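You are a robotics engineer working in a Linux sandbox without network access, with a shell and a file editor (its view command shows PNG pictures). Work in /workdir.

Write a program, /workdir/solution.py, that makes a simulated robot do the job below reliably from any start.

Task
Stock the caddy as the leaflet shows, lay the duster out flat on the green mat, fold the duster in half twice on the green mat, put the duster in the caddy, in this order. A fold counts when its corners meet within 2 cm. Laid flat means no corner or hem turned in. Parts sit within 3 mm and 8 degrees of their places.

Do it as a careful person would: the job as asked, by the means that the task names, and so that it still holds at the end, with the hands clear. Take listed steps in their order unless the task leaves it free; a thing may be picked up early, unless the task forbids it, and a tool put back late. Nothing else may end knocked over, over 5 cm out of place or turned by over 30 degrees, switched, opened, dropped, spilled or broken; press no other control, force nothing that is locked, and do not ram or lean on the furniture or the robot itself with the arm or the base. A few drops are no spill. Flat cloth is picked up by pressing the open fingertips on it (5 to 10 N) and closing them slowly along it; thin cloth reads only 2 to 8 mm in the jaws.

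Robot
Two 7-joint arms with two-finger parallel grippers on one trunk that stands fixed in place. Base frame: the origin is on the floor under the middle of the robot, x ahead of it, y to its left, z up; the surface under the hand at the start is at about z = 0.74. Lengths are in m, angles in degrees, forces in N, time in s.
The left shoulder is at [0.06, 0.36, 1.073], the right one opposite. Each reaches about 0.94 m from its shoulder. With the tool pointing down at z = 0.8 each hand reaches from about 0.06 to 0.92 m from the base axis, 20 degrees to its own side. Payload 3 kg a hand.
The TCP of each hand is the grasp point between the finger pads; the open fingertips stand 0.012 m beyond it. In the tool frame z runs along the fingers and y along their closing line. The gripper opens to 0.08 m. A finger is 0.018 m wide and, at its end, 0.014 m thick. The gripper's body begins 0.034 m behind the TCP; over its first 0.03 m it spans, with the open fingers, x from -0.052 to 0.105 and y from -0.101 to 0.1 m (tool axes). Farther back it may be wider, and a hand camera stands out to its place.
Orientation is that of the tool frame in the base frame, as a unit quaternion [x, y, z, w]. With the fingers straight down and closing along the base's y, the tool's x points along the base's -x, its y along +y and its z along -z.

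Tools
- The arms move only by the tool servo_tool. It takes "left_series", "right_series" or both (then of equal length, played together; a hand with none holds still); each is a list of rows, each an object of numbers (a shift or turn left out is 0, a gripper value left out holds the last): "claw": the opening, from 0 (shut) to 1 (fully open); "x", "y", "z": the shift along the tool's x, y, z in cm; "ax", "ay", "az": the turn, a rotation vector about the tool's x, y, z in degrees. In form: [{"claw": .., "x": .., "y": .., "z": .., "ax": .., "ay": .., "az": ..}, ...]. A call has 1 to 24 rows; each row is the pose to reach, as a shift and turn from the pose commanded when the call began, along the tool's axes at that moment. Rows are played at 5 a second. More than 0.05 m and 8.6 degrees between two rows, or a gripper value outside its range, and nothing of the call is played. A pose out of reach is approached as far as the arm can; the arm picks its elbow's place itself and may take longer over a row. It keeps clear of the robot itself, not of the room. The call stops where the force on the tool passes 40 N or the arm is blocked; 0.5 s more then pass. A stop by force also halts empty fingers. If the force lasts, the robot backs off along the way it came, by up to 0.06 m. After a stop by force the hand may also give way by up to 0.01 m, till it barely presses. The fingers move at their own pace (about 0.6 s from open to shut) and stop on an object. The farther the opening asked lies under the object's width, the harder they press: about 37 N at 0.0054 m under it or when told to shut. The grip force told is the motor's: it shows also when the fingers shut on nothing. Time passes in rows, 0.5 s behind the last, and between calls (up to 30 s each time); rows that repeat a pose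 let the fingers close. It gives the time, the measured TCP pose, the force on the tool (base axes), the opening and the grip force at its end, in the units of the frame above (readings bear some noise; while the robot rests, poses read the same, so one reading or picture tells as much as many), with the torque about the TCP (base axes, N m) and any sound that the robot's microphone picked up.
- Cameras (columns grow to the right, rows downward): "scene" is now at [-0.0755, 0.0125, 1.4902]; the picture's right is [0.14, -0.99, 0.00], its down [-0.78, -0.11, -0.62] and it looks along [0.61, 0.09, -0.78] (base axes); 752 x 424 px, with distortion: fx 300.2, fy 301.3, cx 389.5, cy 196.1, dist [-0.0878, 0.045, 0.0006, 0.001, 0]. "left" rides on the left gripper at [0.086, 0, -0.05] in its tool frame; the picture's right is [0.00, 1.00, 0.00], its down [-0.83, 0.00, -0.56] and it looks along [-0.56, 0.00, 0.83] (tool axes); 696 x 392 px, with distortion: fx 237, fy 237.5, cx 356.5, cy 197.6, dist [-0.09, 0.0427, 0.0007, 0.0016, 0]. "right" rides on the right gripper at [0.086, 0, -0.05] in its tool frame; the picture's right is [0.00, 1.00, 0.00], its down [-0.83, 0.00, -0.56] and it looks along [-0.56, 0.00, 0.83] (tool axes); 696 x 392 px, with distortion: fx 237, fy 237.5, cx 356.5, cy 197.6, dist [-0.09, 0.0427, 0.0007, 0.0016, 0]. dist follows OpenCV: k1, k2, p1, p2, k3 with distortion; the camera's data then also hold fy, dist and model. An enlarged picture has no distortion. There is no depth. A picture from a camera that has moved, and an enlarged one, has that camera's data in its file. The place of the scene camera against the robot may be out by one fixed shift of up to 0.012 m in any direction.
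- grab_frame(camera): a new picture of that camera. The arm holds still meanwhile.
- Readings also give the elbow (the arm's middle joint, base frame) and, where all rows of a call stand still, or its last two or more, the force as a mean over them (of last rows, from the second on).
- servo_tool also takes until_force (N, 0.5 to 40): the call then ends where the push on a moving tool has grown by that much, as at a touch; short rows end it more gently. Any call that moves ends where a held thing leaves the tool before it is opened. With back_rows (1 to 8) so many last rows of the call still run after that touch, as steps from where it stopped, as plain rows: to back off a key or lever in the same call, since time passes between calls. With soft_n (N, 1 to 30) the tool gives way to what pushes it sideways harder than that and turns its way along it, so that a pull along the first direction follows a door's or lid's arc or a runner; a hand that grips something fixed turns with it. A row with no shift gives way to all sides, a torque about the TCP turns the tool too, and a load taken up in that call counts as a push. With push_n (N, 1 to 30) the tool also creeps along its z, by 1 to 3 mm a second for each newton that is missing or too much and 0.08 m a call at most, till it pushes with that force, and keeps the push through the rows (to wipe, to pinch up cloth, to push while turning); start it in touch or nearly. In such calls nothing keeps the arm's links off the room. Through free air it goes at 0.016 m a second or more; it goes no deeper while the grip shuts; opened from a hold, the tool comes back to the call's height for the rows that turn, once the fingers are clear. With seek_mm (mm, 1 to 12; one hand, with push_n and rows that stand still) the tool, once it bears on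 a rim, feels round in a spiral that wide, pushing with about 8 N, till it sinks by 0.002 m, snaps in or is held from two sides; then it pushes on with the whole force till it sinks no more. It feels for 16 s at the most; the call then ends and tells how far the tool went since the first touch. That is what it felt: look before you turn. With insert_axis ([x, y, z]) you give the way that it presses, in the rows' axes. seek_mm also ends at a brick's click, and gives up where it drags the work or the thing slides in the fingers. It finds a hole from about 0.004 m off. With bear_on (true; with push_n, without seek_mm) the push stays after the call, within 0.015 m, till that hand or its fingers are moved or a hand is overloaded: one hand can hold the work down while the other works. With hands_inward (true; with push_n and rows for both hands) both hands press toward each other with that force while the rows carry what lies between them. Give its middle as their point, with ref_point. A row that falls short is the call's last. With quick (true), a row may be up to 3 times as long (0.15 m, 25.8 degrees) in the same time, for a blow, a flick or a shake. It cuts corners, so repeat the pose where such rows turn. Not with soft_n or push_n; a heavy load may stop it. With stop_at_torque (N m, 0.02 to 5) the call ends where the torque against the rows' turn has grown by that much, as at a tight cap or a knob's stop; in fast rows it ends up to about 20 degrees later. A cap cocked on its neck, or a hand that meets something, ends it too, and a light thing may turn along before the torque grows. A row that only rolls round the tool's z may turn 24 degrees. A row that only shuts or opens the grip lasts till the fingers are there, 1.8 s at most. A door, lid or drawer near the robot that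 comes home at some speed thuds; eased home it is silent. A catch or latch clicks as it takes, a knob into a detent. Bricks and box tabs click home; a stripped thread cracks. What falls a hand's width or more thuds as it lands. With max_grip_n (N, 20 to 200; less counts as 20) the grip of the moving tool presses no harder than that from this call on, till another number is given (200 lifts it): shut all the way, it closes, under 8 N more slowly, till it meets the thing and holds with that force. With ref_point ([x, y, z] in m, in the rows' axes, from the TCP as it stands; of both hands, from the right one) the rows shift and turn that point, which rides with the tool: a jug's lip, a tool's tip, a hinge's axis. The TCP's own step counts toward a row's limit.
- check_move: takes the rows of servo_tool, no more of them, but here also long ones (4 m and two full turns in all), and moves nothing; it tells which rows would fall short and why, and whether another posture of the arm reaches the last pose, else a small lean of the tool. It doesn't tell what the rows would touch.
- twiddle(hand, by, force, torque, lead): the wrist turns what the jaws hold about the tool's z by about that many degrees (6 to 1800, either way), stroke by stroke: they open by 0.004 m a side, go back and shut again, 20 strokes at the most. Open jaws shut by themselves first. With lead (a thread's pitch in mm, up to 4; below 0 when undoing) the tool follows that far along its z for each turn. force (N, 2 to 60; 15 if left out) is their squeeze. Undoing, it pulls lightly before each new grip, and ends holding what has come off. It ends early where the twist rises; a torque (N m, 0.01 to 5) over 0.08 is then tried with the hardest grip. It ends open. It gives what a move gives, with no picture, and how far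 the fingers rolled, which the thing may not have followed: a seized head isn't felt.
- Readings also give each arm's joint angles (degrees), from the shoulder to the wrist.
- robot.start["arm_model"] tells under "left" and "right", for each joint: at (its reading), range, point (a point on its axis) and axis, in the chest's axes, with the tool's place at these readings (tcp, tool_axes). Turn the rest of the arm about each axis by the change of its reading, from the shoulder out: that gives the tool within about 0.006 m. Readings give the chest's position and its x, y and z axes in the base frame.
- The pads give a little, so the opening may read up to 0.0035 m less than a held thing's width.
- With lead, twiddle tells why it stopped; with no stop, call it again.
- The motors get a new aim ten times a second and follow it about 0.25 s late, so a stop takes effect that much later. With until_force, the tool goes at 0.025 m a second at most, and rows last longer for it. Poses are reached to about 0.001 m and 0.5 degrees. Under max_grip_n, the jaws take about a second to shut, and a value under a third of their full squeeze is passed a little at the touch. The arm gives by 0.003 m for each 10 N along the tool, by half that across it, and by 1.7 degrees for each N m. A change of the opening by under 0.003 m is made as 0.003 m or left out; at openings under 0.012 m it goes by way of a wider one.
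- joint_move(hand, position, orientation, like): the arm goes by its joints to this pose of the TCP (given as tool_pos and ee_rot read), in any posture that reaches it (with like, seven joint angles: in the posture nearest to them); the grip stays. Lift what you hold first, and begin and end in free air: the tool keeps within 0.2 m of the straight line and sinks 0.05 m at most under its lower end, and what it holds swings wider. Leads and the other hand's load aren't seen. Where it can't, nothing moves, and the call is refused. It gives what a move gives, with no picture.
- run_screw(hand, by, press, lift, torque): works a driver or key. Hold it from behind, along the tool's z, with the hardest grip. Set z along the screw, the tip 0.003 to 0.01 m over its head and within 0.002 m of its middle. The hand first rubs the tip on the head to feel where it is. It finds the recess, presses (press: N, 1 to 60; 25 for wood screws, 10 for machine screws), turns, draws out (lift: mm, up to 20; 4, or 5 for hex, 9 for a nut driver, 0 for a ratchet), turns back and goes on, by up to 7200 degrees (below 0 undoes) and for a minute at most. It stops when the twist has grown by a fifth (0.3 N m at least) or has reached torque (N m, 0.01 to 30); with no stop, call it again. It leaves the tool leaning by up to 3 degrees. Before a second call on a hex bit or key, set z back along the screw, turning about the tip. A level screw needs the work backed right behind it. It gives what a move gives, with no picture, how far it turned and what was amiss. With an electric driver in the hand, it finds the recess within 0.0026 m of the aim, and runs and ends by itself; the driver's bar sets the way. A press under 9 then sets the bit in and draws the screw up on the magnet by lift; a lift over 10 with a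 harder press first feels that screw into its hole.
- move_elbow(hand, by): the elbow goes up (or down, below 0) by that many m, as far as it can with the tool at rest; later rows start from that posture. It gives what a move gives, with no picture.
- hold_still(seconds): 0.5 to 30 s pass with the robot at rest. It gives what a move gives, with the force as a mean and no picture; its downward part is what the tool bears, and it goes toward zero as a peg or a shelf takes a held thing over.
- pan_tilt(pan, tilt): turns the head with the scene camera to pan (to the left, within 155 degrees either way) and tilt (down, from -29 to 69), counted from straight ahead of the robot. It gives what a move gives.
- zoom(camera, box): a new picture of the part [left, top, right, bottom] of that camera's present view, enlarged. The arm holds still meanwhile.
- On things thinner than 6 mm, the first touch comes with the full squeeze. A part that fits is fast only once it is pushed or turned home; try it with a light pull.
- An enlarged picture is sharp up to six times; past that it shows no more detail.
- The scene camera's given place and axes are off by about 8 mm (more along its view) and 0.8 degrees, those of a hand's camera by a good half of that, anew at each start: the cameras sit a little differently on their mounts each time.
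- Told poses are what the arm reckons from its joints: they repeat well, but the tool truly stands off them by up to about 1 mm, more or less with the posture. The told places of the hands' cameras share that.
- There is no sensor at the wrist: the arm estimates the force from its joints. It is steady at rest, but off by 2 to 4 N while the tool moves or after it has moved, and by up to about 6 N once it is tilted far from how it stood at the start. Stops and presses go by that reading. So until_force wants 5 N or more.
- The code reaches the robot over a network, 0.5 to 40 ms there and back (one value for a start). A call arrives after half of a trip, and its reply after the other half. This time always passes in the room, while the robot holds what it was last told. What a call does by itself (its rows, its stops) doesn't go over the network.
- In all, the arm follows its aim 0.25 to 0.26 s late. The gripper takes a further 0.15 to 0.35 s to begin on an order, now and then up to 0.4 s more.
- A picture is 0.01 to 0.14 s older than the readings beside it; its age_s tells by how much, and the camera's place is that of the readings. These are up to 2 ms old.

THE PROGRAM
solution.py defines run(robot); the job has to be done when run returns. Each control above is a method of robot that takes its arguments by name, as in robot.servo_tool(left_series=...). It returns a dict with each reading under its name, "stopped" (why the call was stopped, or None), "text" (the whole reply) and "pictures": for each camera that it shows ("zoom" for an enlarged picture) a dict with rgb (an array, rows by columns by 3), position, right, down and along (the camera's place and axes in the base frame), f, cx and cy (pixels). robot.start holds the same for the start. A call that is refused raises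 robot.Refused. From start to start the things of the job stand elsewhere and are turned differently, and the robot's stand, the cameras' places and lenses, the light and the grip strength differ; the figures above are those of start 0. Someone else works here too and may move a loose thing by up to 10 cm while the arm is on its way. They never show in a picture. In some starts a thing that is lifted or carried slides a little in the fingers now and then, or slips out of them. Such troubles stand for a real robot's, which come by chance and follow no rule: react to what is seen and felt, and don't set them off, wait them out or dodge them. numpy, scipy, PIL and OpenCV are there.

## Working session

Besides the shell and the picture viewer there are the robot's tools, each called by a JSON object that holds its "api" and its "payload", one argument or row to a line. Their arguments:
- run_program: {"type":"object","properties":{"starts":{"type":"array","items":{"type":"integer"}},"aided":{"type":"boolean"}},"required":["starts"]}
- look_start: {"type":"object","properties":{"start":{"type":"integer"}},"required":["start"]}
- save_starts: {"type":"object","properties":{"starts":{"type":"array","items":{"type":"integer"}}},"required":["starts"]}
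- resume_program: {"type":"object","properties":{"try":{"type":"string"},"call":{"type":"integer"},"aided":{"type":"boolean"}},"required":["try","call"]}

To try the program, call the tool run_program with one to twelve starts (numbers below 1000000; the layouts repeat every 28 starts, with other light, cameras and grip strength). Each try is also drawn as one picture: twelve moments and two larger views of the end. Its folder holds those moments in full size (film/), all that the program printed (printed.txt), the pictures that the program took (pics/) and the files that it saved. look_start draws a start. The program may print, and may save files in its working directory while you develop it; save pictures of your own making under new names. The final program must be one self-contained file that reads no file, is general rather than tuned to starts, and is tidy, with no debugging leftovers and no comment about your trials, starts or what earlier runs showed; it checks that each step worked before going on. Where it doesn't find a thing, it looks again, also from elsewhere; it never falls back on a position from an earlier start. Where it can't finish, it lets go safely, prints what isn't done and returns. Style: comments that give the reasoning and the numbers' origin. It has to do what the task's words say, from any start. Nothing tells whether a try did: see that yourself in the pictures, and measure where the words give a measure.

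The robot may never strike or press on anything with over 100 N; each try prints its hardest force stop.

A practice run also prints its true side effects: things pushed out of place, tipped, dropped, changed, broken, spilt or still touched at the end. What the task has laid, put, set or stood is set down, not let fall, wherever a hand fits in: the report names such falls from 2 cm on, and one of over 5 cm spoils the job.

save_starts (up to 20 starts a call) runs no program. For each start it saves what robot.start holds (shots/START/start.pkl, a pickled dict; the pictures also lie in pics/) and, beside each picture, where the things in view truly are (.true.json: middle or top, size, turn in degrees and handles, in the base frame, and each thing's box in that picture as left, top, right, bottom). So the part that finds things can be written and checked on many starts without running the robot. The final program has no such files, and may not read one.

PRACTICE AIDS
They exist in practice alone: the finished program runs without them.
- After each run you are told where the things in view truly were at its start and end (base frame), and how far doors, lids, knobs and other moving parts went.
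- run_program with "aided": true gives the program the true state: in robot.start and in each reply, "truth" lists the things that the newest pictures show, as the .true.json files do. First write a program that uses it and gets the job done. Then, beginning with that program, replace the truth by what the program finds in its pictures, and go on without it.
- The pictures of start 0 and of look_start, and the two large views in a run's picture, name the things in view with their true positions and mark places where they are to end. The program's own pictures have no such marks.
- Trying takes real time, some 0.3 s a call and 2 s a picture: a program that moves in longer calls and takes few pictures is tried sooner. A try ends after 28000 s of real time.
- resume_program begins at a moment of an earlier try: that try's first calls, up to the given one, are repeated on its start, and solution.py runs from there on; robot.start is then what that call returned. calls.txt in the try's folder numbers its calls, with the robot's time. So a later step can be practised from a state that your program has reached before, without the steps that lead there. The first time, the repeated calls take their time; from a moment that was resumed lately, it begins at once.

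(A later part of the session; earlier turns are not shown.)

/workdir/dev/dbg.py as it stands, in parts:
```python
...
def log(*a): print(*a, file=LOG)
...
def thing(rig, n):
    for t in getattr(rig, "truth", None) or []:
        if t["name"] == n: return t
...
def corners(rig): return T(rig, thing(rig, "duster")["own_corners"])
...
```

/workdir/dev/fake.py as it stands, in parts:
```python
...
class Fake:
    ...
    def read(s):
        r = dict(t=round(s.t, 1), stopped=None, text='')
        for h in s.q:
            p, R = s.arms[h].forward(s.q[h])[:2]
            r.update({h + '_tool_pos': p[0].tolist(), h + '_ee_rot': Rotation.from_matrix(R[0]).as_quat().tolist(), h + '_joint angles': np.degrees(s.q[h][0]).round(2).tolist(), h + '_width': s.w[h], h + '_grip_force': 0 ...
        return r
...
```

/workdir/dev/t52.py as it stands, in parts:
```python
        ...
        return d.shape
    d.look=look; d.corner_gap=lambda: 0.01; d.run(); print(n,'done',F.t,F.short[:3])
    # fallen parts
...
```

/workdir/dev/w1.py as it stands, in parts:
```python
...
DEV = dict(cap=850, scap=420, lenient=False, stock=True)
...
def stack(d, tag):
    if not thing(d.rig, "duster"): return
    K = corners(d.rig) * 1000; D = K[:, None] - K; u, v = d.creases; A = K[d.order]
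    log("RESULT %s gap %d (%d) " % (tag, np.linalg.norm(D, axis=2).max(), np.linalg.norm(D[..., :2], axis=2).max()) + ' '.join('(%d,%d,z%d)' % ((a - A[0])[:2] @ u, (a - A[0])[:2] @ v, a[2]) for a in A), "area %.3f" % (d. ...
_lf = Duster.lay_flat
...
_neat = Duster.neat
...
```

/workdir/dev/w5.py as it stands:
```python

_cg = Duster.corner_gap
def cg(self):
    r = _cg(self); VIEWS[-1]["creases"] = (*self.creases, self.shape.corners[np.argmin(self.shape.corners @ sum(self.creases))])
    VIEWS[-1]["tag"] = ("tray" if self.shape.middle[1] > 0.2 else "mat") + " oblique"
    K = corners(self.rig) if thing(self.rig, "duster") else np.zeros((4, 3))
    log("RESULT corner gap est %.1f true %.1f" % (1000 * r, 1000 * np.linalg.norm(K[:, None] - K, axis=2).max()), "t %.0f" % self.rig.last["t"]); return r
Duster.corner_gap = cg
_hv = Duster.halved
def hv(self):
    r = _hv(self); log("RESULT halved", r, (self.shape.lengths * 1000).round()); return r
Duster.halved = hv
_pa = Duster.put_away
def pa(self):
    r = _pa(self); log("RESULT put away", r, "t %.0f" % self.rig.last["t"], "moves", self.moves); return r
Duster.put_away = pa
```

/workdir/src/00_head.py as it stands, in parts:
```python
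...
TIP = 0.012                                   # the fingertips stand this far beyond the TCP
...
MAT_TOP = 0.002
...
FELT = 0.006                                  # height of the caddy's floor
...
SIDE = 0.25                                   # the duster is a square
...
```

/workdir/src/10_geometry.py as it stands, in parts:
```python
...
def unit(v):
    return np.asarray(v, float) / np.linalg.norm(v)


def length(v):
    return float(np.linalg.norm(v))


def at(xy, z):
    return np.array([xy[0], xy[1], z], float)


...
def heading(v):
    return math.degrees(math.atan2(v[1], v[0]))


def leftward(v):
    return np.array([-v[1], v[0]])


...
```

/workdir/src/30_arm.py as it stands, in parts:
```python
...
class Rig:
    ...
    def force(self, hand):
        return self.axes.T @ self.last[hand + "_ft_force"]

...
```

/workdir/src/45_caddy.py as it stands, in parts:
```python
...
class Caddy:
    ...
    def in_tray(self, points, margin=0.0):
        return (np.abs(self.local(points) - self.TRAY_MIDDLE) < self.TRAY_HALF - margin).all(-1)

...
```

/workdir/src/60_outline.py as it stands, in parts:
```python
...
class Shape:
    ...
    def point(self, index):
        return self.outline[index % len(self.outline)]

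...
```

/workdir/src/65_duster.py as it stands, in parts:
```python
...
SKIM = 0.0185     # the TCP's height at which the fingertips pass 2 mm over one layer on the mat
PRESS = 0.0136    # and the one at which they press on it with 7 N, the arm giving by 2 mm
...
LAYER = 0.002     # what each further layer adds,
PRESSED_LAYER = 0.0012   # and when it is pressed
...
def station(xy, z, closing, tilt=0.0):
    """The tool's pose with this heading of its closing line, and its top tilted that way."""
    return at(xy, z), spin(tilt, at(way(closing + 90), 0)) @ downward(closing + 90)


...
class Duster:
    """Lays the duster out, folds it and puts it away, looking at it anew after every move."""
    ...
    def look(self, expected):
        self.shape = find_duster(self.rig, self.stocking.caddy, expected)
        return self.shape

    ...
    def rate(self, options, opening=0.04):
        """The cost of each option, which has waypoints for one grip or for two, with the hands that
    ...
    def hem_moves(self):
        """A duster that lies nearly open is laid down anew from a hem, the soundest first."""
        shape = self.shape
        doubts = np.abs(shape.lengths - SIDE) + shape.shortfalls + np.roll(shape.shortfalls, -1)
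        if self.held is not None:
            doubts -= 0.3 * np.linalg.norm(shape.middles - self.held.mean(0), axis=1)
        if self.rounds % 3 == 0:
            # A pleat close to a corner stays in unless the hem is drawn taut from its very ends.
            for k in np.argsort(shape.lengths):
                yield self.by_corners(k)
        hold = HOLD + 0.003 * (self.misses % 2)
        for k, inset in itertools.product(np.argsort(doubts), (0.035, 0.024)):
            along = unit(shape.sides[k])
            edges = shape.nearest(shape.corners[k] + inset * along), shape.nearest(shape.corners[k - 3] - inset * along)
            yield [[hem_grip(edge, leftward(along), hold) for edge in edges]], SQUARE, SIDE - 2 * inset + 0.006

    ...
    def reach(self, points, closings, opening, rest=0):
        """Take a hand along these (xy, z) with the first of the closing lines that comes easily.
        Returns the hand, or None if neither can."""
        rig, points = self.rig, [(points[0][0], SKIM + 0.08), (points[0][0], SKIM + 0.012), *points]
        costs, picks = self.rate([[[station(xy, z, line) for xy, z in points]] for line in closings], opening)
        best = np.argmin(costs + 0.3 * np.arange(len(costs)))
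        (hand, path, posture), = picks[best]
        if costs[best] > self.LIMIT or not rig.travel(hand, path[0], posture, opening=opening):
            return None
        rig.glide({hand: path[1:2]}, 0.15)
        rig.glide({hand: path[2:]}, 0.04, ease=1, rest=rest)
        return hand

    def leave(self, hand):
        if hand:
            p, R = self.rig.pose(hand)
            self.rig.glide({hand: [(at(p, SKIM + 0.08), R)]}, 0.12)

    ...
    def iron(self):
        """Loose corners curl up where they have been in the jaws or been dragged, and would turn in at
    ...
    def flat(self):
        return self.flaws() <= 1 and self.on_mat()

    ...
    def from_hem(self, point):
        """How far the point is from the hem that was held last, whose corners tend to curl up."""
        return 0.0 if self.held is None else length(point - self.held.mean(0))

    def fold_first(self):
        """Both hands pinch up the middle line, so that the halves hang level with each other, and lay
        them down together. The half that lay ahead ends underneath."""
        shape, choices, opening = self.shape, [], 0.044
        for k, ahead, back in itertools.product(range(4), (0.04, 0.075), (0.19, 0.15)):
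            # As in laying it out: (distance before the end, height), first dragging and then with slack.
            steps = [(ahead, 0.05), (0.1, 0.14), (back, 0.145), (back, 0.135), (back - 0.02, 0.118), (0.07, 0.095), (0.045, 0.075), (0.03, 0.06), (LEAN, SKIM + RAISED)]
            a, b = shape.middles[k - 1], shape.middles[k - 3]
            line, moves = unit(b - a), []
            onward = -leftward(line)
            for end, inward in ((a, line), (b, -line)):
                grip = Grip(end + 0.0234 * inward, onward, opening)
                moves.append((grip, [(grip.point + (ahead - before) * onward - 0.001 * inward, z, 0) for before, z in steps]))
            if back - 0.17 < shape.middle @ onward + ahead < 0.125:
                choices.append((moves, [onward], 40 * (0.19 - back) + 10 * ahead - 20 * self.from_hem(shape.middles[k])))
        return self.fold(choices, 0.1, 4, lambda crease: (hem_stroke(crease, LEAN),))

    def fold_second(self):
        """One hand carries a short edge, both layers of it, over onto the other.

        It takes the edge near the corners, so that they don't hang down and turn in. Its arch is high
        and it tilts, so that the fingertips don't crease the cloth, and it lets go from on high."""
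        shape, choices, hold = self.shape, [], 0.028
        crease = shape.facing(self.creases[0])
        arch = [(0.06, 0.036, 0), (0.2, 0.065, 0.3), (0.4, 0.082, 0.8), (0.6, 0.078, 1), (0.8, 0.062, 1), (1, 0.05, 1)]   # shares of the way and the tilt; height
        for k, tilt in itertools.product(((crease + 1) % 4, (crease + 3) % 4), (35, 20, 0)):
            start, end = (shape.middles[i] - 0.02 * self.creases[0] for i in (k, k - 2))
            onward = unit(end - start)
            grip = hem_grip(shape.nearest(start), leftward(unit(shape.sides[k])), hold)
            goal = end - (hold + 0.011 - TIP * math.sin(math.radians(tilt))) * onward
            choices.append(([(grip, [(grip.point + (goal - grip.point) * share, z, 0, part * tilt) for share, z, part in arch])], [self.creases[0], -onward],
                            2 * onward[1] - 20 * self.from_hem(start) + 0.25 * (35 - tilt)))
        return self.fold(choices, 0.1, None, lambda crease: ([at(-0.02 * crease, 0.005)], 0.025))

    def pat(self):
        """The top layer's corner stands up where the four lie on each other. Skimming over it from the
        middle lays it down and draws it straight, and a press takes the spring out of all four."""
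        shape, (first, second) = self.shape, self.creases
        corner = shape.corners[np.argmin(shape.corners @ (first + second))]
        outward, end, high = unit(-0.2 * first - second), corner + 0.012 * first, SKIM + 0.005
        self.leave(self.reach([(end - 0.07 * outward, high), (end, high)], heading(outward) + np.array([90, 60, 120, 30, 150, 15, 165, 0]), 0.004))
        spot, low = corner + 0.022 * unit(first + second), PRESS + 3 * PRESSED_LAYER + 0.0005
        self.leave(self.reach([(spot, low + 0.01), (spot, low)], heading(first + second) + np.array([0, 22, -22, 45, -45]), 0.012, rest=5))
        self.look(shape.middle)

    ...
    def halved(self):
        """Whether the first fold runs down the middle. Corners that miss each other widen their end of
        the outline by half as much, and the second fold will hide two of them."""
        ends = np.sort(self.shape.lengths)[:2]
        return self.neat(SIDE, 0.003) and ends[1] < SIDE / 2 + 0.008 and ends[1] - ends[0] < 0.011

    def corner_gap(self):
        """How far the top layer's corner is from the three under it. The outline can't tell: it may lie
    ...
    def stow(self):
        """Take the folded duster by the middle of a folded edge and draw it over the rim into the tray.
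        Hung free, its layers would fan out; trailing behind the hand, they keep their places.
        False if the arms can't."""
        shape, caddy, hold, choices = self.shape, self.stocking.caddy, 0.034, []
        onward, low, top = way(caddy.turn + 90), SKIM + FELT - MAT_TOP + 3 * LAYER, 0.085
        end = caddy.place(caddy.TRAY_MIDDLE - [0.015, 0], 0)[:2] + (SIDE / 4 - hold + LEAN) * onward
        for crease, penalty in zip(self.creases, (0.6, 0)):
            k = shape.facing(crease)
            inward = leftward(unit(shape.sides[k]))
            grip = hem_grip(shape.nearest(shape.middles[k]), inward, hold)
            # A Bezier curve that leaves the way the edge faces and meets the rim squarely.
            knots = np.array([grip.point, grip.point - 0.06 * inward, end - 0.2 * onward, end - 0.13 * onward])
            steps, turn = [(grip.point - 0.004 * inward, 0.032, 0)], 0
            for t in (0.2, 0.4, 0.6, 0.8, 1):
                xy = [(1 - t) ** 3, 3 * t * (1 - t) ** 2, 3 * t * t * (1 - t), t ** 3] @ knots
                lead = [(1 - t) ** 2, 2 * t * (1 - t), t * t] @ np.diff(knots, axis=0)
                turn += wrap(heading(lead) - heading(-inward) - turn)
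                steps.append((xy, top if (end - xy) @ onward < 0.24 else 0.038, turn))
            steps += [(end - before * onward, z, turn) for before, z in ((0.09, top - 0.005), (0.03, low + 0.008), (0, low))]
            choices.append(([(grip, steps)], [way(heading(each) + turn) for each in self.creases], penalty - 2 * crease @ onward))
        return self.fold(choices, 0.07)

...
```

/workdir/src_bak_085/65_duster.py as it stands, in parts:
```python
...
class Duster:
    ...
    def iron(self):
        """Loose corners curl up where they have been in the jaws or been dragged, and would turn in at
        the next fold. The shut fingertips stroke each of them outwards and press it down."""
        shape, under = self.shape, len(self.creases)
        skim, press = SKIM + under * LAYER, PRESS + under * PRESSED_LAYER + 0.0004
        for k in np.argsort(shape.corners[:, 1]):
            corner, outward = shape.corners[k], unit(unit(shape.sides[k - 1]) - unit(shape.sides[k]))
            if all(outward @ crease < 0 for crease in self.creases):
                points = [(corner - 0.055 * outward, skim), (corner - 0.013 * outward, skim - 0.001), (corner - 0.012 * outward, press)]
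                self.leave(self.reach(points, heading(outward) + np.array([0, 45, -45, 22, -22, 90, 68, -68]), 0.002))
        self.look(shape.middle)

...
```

```bash
cd /workdir; cp -r src src_bak_086; python3 - <<'E'
import re
p='src/65_duster.py'; s=open(p).read()
def rep(a,b):
    global s
    assert s.count(a)==1,(s.count(a),a); s=s.replace(a,b)
rep('''        rig, points = self.rig, [(points[0][0], SKIM + 0.08), (points[0][0], SKIM + 0.012), *points]
        costs, picks = self.rate([[[station(xy, z, line) for xy, z in points]] for line in closings], opening)
''','''        rig, first = self.rig, points[0][0]
        # Close waypoints, lest a wall be missed between two of them.
        points = [at(first, z) for z in (SKIM + 0.08, points[0][1] + 0.012, points[0][1])] + [
            point for a, b in itertools.pairwise(at(*point) for point in points) for point in np.linspace(a, b, 2 + int(length(b - a) / 0.015))[1:]]
        floor = (FELT - MAT_TOP) * self.stocking.caddy.in_tray(first)
        costs, picks = self.rate([[[station(point[:2], floor + point[2], line) for point in points]] for line in closings], opening)
''')
rep('''        shape = self.shape
        for k in np.argsort(shape.corners[:, 1]):
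            corner, outward = shape.corners[k], shape.outwards[k]
            points = [(corner - inset * outward, z) for inset, z in ((0.055, SKIM), (0.013, SKIM - 0.001), (0.012, PRESS + 0.0004))]
            self.leave(self.reach(points, heading(outward) + np.array([0, 45, -45, 22, -22, 90, 68, -68]), 0.002))
''','''        shape, under = self.shape, len(self.creases)
        skim, press = SKIM + under * LAYER, PRESS + under * PRESSED_LAYER + 0.0004
        for k in np.argsort(shape.corners[:, 1]):
            corner, outward = shape.corners[k], shape.outwards[k]
            if all(outward @ crease < 0 for crease in self.creases):
                points = [(corner - inset * outward, z) for inset, z in ((0.055, skim), (0.013, skim - 0.001), (0.012, press))]
                self.leave(self.reach(points, heading(outward) + np.array([0, 45, -45, 22, -22, 90, 68, -68]), 0.002))
''')
rep('''            if back - 0.17 < shape.middle @ onward + ahead < 0.125:
                choices.append((moves, [onward], 40 * (0.19 - back) + 10 * ahead - 20 * self.from_hem(shape.middles[k])))
        return''','''            if back - 0.17 < shape.middle @ onward + ahead < 0.125:
                choices.append((moves, [onward], 40 * (0.19 - back) + 10 * ahead - 20 * self.from_hem(shape.middles[k]) + 3 * abs(onward[1])))
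                sequels.append([[station(max(a, b, key=lambda end: end[1]) + (ahead - 0.082) * onward, SKIM, heading(line))]])
        # The second fold is to lead away from the caddy, so there must be room for a hand next to that.
        if choices:
            choices = [(moves, creases, penalty + min(cost, 8)) for (moves, creases, penalty), cost in zip(choices, self.rate(sequels)[0])]
        return''')
rep("shape, choices, opening = self.shape, [], 0.044","shape, choices, sequels, opening = self.shape, [], [], 0.044")
rep("goal = end - (hold + 0.011 - TIP * math.sin(math.radians(tilt))) * onward","goal = end - (hold + 0.011 - TIP * math.sin(math.radians(tilt))) * onward + 0.005 * self.creases[0]")
rep("2 * onward[1] - 20 * self.from_hem(start)","4 * onward[1] - 20 * self.from_hem(start)")
rep("3 * LAYER, 0.085","3 * LAYER, 0.065")
rep("for crease, penalty in zip(self.creases, (0.6, 0)):","for crease, penalty in zip(self.creases, (3, 0)):")
rep("penalty - 2 * crease @ onward))","penalty - 2 * crease @ onward + 4 * (crease @ onward < -0.5)))")
rep('''    def pat(self):''','''    def crease(self):
        """A fresh fold is a loose loop, which rolls at a touch. A fingertip runs along it and lays it flat."""
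        shape, facing = self.shape, self.creases[-1]
        k, low = shape.facing(facing), SKIM + (2 ** len(self.creases) - 2) * PRESSED_LAYER
        ends = [shape.corners[k], shape.corners[k - 3]]
        strokes = [(shape.middles[k], end) for end in ends] if len(self.creases) == 1 else [sorted(ends, key=lambda end: -end @ self.creases[0])]
        for start, end in strokes:
            along = unit(end - start)
            points = [(point - 0.008 * facing, low) for point in (start + 0.012 * along, end - 0.008 * along)]
            self.leave(self.reach(points, heading(along) + np.array([90, 0, 60, 120, 30, 150]), 0.002))

    def pat(self):''')
open(p,'w').write(s)
E
cat > dev/w6.py <<'E'

# experiments: creasing, patting in the tray, nudging the top layer
DEV.update(order="cp", dab=False, c1=True, ucap=0.018)
def fresh(d): d.look(d.shape.middle)
def pairs(d, tag):
    if not thing(d.rig, "duster") or not hasattr(d, "F"): return
    K = corners(d.rig) * 1000; u = d.creases[0]; v = leftward(u); o = np.argsort([(3 if p @ u > 0 else 2) if p @ v > 0 else (0 if p @ u > 0 else 1) for p in d.F]); A = K[o]
    log("RESULT %s" % tag, ' '.join('(%d,%d,z%d/%d)' % ((A[j] - A[i])[:2] @ u, (A[j] - A[i])[:2] @ v, A[i][2], A[j][2]) for i, j in ((0, 1), (3, 2))), "top %d" % (1000 * (thing(d.rig, "duster")["top_z"] - .74)), (d.shape.lengths * 1000).round().astype(int).tolist())
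def dab(self):
    shape, facing = self.shape, self.creases[-1]; k = shape.facing(facing); low = PRESS + 3 * PRESSED_LAYER + 0.001
    ends = sorted([shape.corners[k], shape.corners[k - 3]], key=lambda end: -end @ self.creases[0])
    for s in (0.5, 0.15, 0.85):
        p = ends[0] + s * (ends[1] - ends[0]) - 0.008 * facing
        self.leave(self.reach([(p, low + 0.01), (p, low)], heading(ends[1] - ends[0]) + np.array([0, 90, 30, -30]), 0.004, rest=2))
def nudge(self):
    if not thing(self.rig, "duster"): return
    A = corners(self.rig)[self.order]; want = (A[:2].mean(0) - A[3])[:2]
    if length(want) < 0.006: return
    want *= min(1, 0.02 / length(want)); u, v = self.creases
    p = A[3][:2] + 0.03 * unit(u + v); low = PRESS + 3 * PRESSED_LAYER + 0.002
    h = self.reach([(p, low + 0.01), (p, low), (p + want, low)], heading(u + v) + np.array([0, 90, 45, -45]), 0.004, rest=2)
    F = self.rig.force(h)[2] if h else 0
    self.leave(h); fresh(self); stack(self, "  nudge(%d,%d)F%d" % (1000 * want @ u, 1000 * want @ v, F))
def top(d): return "%d" % (1000 * (thing(d.rig, "duster")["top_z"] - .74)) if thing(d.rig, "duster") else "?"
def ops(self, order):
    for op in order:
        if not 0.22 < self.shape.area / SIDE ** 2 < 0.31: break
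        if op == "p": self.pat()
        elif op == "n": nudge(self)
        else:
            before = top(self); (self.crease if op == "c" else lambda: dab(self))(); fresh(self); stack(self, "  %s top %s->%s" % ("crease" if op == "c" else "dab", before, top(self)))
def fold_twice(self):
    for _ in range(10):
        if len(self.creases) == 2:
            ops(self, DEV["order"])
            if _neat(self, SIDE / 2, 0.008): self.corner_gap()
            return _neat(self, SIDE / 2, 0.008)
        if not ((self.halved() and self.fold_second()) if self.creases else (self.flat() and self.fold_first())):
            break
        if len(self.creases) == 1 and not self.misses and _neat(self, SIDE, 0.012):
            pairs(self, "fold1")
            if DEV["c1"]: self.crease(); fresh(self); pairs(self, "  crease")
            self.iron(); pairs(self, "  iron")
    return False
Duster.fold_twice = fold_twice
def put_away(self):
    for _ in range(3):
        if self.stocking.caddy.in_tray(self.shape.outline, -0.004).all():
            ops(self, DEV["tray"]); self.corner_gap(); log("RESULT done t %.0f" % self.rig.last["t"])
            return self.rig.last["t"] > DEV["cap"] - 330
        if not _neat(self, SIDE / 2, 0.01) or not self.stow(): return False
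    return False
Duster.put_away = put_away
E
cat > dev/variants.txt <<'E'
stock=False, cap=950, order="cp", tray="cpnn"
stock=False, cap=950, order="pcp", tray="pdpnn"
stock=False, cap=950, order="dp", tray="pnnc"
E
rm -rf ctr/*; ./mk.sh dev/dbg.py dev/k0.py dev/s5.py dev/w1.py dev/w2.py dev/w5.py dev/w6.py; cat dev/t20.py | head -70; python3 -V
```

```text
UNDEFINED top side
UNDEFINED top x
UNDEFINED top y
UNDEFINED top p
UNDEFINED top d
built 2712 lines; run
exec(open('/workdir/dev/t21.py').read().split("if __name__")[0])
LEAF={0:(.278,-2),2:(.236,-5),8:(.222,-3),7:(.264,-1),14:(.266,0),15:(.28,-3),23:(.262,-1),4:(.276,-1),22:(.236,-3),19:(.23,4),1:(.238,3),3:(.248,0)}
def poly(P):
    P=np.array(P,float); return Shape(np.concatenate([np.linspace(P[i-1],P[i],int(length(P[i]-P[i-1])*1000),endpoint=False) for i in range(len(P))]),True,None)
def setup2(n):
    F,rig,s=setup(n); x,t=LEAF[n]; axes=spin(t)@spin(20,[0,1,0])
    rig.solids['leaflet']=Solid([x,0.29,0]+axes@[0.03,0,0.142],[0.03,0.24,0.145],axes); return F,rig,s
S.closeup=lambda *a: None; S.gaps=lambda *a: None
for n in map(int,sys.argv[1:]):
    F,rig,s=setup2(n); d=Duster(rig,s)
    d.look=lambda e: None; d.unmoved=lambda *a: True; d.has_cloth=lambda h: True
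    _c=d.plan_lay; LAST=[None]; rig.n=0; os.chdir('/tmp')
    if hasattr(S,'LAST'): S.LAST.update(im=np.zeros((300,300,3),np.uint8),K=np.random.rand(4,3))
    def ch(g,o,sp):
        t=time.time(); r=_c(g,o,sp); LAST[0]=r[1] or LAST[0]
        print('   plan',o.hang,'cost %.1f'%r[0],r[1] and (r[1][0],r[1][2].round(3).tolist(),round(float(r[1][3]),1)),[(h,(path[0][0][:2]*1000).round().tolist(),round(heading(path[0][1][:,0])),(path[-1][0][:2]*1000).round().tolist()) for h,path,q in r[2] or []],'%.1fs'%(time.time()-t)); return r
    d.plan_lay=ch; print(n)
    _f=d.fold
    def pf(choices,*a):
        costs = d.rate([[stations(grip, steps) for grip, steps in moves] for moves, _, _ in choices])[0]
        print("   fold", [(int(i), choices[i][1][-1].round(1).tolist(), round(float(costs[i]), 1), round(float(choices[i][2]), 1)) for i in np.argsort(costs + [c[2] for c in choices])[:3]]); return _f(choices,*a)
    d.fold=pf
    def put(P): P=np.array(P)@np.array([way(LAST[0][0]),way(LAST[0][0]+90)])+LAST[0][1]; d.shape=poly(P)
    def half():
        C=d.shape.corners; f=-d.creases[-1]; d.shape=poly(C+np.maximum(0,(d.shape.middle-C)@f)[:,None]*f-(SIDE/4*f if len(d.creases)==1 else 0))
    try:
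        SQ=np.array(SQUARE.outline)[[0,1,3,2]]
        d.shape=poly([[.2,-.02],[.25,-.1],[.38,-.08],[.33,.04]]); d.spread()
        put([(0.023, 0), (-0.1,0.03),(-0.25, 0.07), (-0.325, 0), (-0.26, -0.06)]); d.spread()
        put([(0,-.175),(0,.175),(-.175,0)]); d.curl=.009; d.peel(); d.spread()
        put(SQ); _re=d.reach; d.reach=lambda *a:(lambda r:(print('   reach',r,end=''),r)[1])(_re(*a)); keep=d.shape; d.shape=poly((keep.corners-keep.middle)*0.95+keep.middle+[0.03,0.02]); d.smooth(); d.draw_onto_mat(); d.shape=keep; print('  sq',d.flaws()); d.rounds=2; d.spread(); put(SQ); d.fold_first()
        half(); d.fold_second(); half(); d.skim(); d.press(.028,.006); print(d.neat(.125)); _r=d.rate; d.rate=lambda *a:(lambda r:(print('   stow',r[0].round(1)),r)[1])(_r(*a)); d.stow(); d.shape=poly(np.array([[-1,-1],[1,-1],[1,1],[-1,1]])*.064+[-.03,.316]); d.skim(); d.press(.028,.006); print('  t',F.t,F.short[:5])
    except (Unfinished,IndexError) as e: print(repr(e),F.short[-6:],rig.pose("right")[0],rig.pose("left")[0])
Python 3.13.15
```

```bash
cd /workdir; sed -e 's/d.look=look; /d.look=look; S.DEV.update(tray="cpdnn",order="cdp",cap=0); rig.last["t"]=0; S._spread=S._spread; /' -e '/# fallen parts/,$d' dev/t52.py > dev/t71.py; timeout 500 python3 dev/t71.py 7 4 2>&1 | tail -12; grep -E "RESULT|plan fold|no reach" /tmp/log.txt | cut -c1-170 | head -60
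```

```text
7 done 396.1999999999891 []
4 done 371.79999999999023 [(134.4, 'right', 0.006), (134.6, 'right', 0.019), (134.8, 'right', 0.029)]
        plan fold [(4, [1.0, -0.0], 0.1, 0.5), (12, [-1.0, -0.0], 0.1, 0.5), (14, [-1.0, -0.0], 0.1, 0.8)]
RESULT fold1 (530,414,z-559/-356) (-558,-492,z-22/-11) top 260 [128, 255, 128, 255]
RESULT   crease (-274,-441,z-270/6) (-479,-258,z-538/-342) top 260 [128, 255, 128, 255]
RESULT   iron (-29,-669,z-528/-96) (-308,286,z-313/138) top 260 [128, 255, 128, 255]
RESULT halved True [128. 255. 128. 255.]
        plan fold [(0, [-0.0, 1.0], 0.1, -4.0), (1, [-0.0, 1.0], 0.1, -0.2), (2, [-0.0, 1.0], 0.1, 4.8)]
RESULT fold2 gap 999 (999) (0,0,z207) (-504,-586,z-295) (-143,346,z-270) (-673,330,z-444) area 0.262 [128, 128, 128, 128] [1, 0, 1, 1]
RESULT   crease top 260->260 gap 629 (617) (0,0,z-168) (-405,-113,z29) (-130,37,z-508) (74,275,z35) area 0.262 [128, 128, 128, 128] [1, 0, 1, 1]
RESULT   dab top 260->260 gap 1350 (1018) (0,0,z240) (-15,6,z-414) (816,-581,z-665) (-55,-260,z-294) area 0.262 [128, 128, 128, 128] [1, 0, 1, 1]
RESULT   pat gap 978 (921) (0,0,z-245) (-641,-660,z84) (-590,-343,z-588) (-219,-876,z-188) area 0.262 [128, 128, 128, 128] [1, 0, 1, 1]
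        plan fold [(1, [0.0, 1.0], 0.8, -2.0), (0, [-1.0, 0.0], 0.8, 3.0)]
RESULT stow gap 649 (330) (0,0,z-330) (-137,16,z86) (3,140,z-534) (-139,-157,z-534) area 0.262 [128, 128, 128, 128] [1, 0, 1, 1]
RESULT   crease top 260->260 gap 1277 (887) (0,0,z-271) (178,-6,z-525) (734,-290,z-725) (-96,22,z193) area 0.262 [128, 128, 128, 128] [1, 0, 1, 1]
RESULT   pat gap 982 (970) (0,0,z-248) (-832,-499,z-100) (17,-513,z69) (-390,2,z-345) area 0.262 [128, 128, 128, 128] [1, 0, 1, 1]
RESULT   dab top 260->260 gap 783 (538) (0,0,z-16) (77,86,z-529) (462,274,z-512) (469,104,z148) area 0.262 [128, 128, 128, 128] [1, 0, 1, 1]
RESULT   nudge(-14,-13)F0 gap 1042 (835) (0,0,z-24) (298,600,z-17) (-389,125,z-641) (283,230,z-48) area 0.262 [128, 128, 128, 128] [1, 0, 1, 1]
RESULT   nudge(2,19)F0 gap 1020 (632) (0,0,z79) (628,73,z-721) (446,4,z116) (359,-111,z-378) area 0.262 [128, 128, 128, 128] [1, 0, 1, 1]
RESULT done t 396
        plan fold [(0, [0.0, -1.0], 4.7, 3.4), (2, [0.0, -1.0], 5.0, 3.8), (1, [0.0, -1.0], 4.7, 5.0)]
RESULT fold1 (636,-173,z198/120) (-153,261,z-431/-114) top 260 [255, 128, 255, 128]
RESULT   crease (26,-513,z-37/-65) (113,373,z-379/168) top 260 [255, 128, 255, 128]
RESULT   iron (13,-25,z-449/-34) (546,783,z-572/-521) top 260 [255, 128, 255, 128]
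RESULT halved True [255. 128. 255. 128.]
        plan fold [(3, [-1.0, -0.0], 0.1, 0.0), (0, [1.0, -0.0], 1.0, 0.0), (1, [1.0, -0.0], 0.0, 3.8)]
RESULT fold2 gap 935 (481) (0,0,z-652) (313,290,z180) (285,164,z-702) (-106,54,z-127) area 0.262 [128, 128, 128, 128] [1, 0, 1, 0]
RESULT   crease top 260->260 gap 736 (545) (0,0,z-465) (379,199,z-62) (259,399,z96) (444,316,z-530) area 0.262 [128, 128, 128, 128] [1, 0, 1, 0]
RESULT   dab top 260->260 gap 851 (767) (0,0,z-49) (765,61,z-416) (244,-374,z-166) (372,-224,z-99) area 0.262 [128, 128, 128, 128] [1, 0, 1, 0]
RESULT   pat gap 1130 (1081) (0,0,z-298) (-213,-1060,z29) (-620,-546,z-269) (-145,-248,z-362) area 0.262 [128, 128, 128, 128] [1, 0, 1, 0]
        plan fold [(1, [-0.0, 1.0], 0.8, 0.0), (0, [1.0, 0.0], 0.8, 9.0)]
RESULT stow gap 1188 (1109) (0,0,z-431) (-585,489,z-489) (-317,215,z64) (123,1102,z-591) area 0.262 [128, 128, 128, 128] [0, 1, 0, 1]
RESULT   crease top 260->260 gap 1429 (1090) (0,0,z-385) (-920,281,z185) (146,505,z-739) (-348,774,z-197) area 0.262 [128, 128, 128, 128] [0, 1, 0, 1]
RESULT   pat gap 744 (686) (0,0,z-262) (-256,-512,z115) (-338,-597,z26) (255,-484,z-198) area 0.262 [128, 128, 128, 128] [0, 1, 0, 1]
RESULT   dab top 260->260 gap 868 (798) (0,0,z-136) (-342,496,z-722) (200,281,z-552) (-250,757,z17) area 0.262 [128, 128, 128, 128] [0, 1, 0, 1]
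        no reach
RESULT   nudge(5,-19)F0 gap 937 (825) (0,0,z-183) (359,743,z259) (20,749,z-115) (170,628,z-184) area 0.262 [128, 128, 128, 128] [0, 1, 0, 1]
RESULT   nudge(-15,-12)F0 gap 972 (838) (0,0,z-58) (131,418,z114) (24,400,z-575) (-617,40,z59) area 0.262 [128, 128, 128, 128] [0, 1, 0, 1]
RESULT done t 372
```

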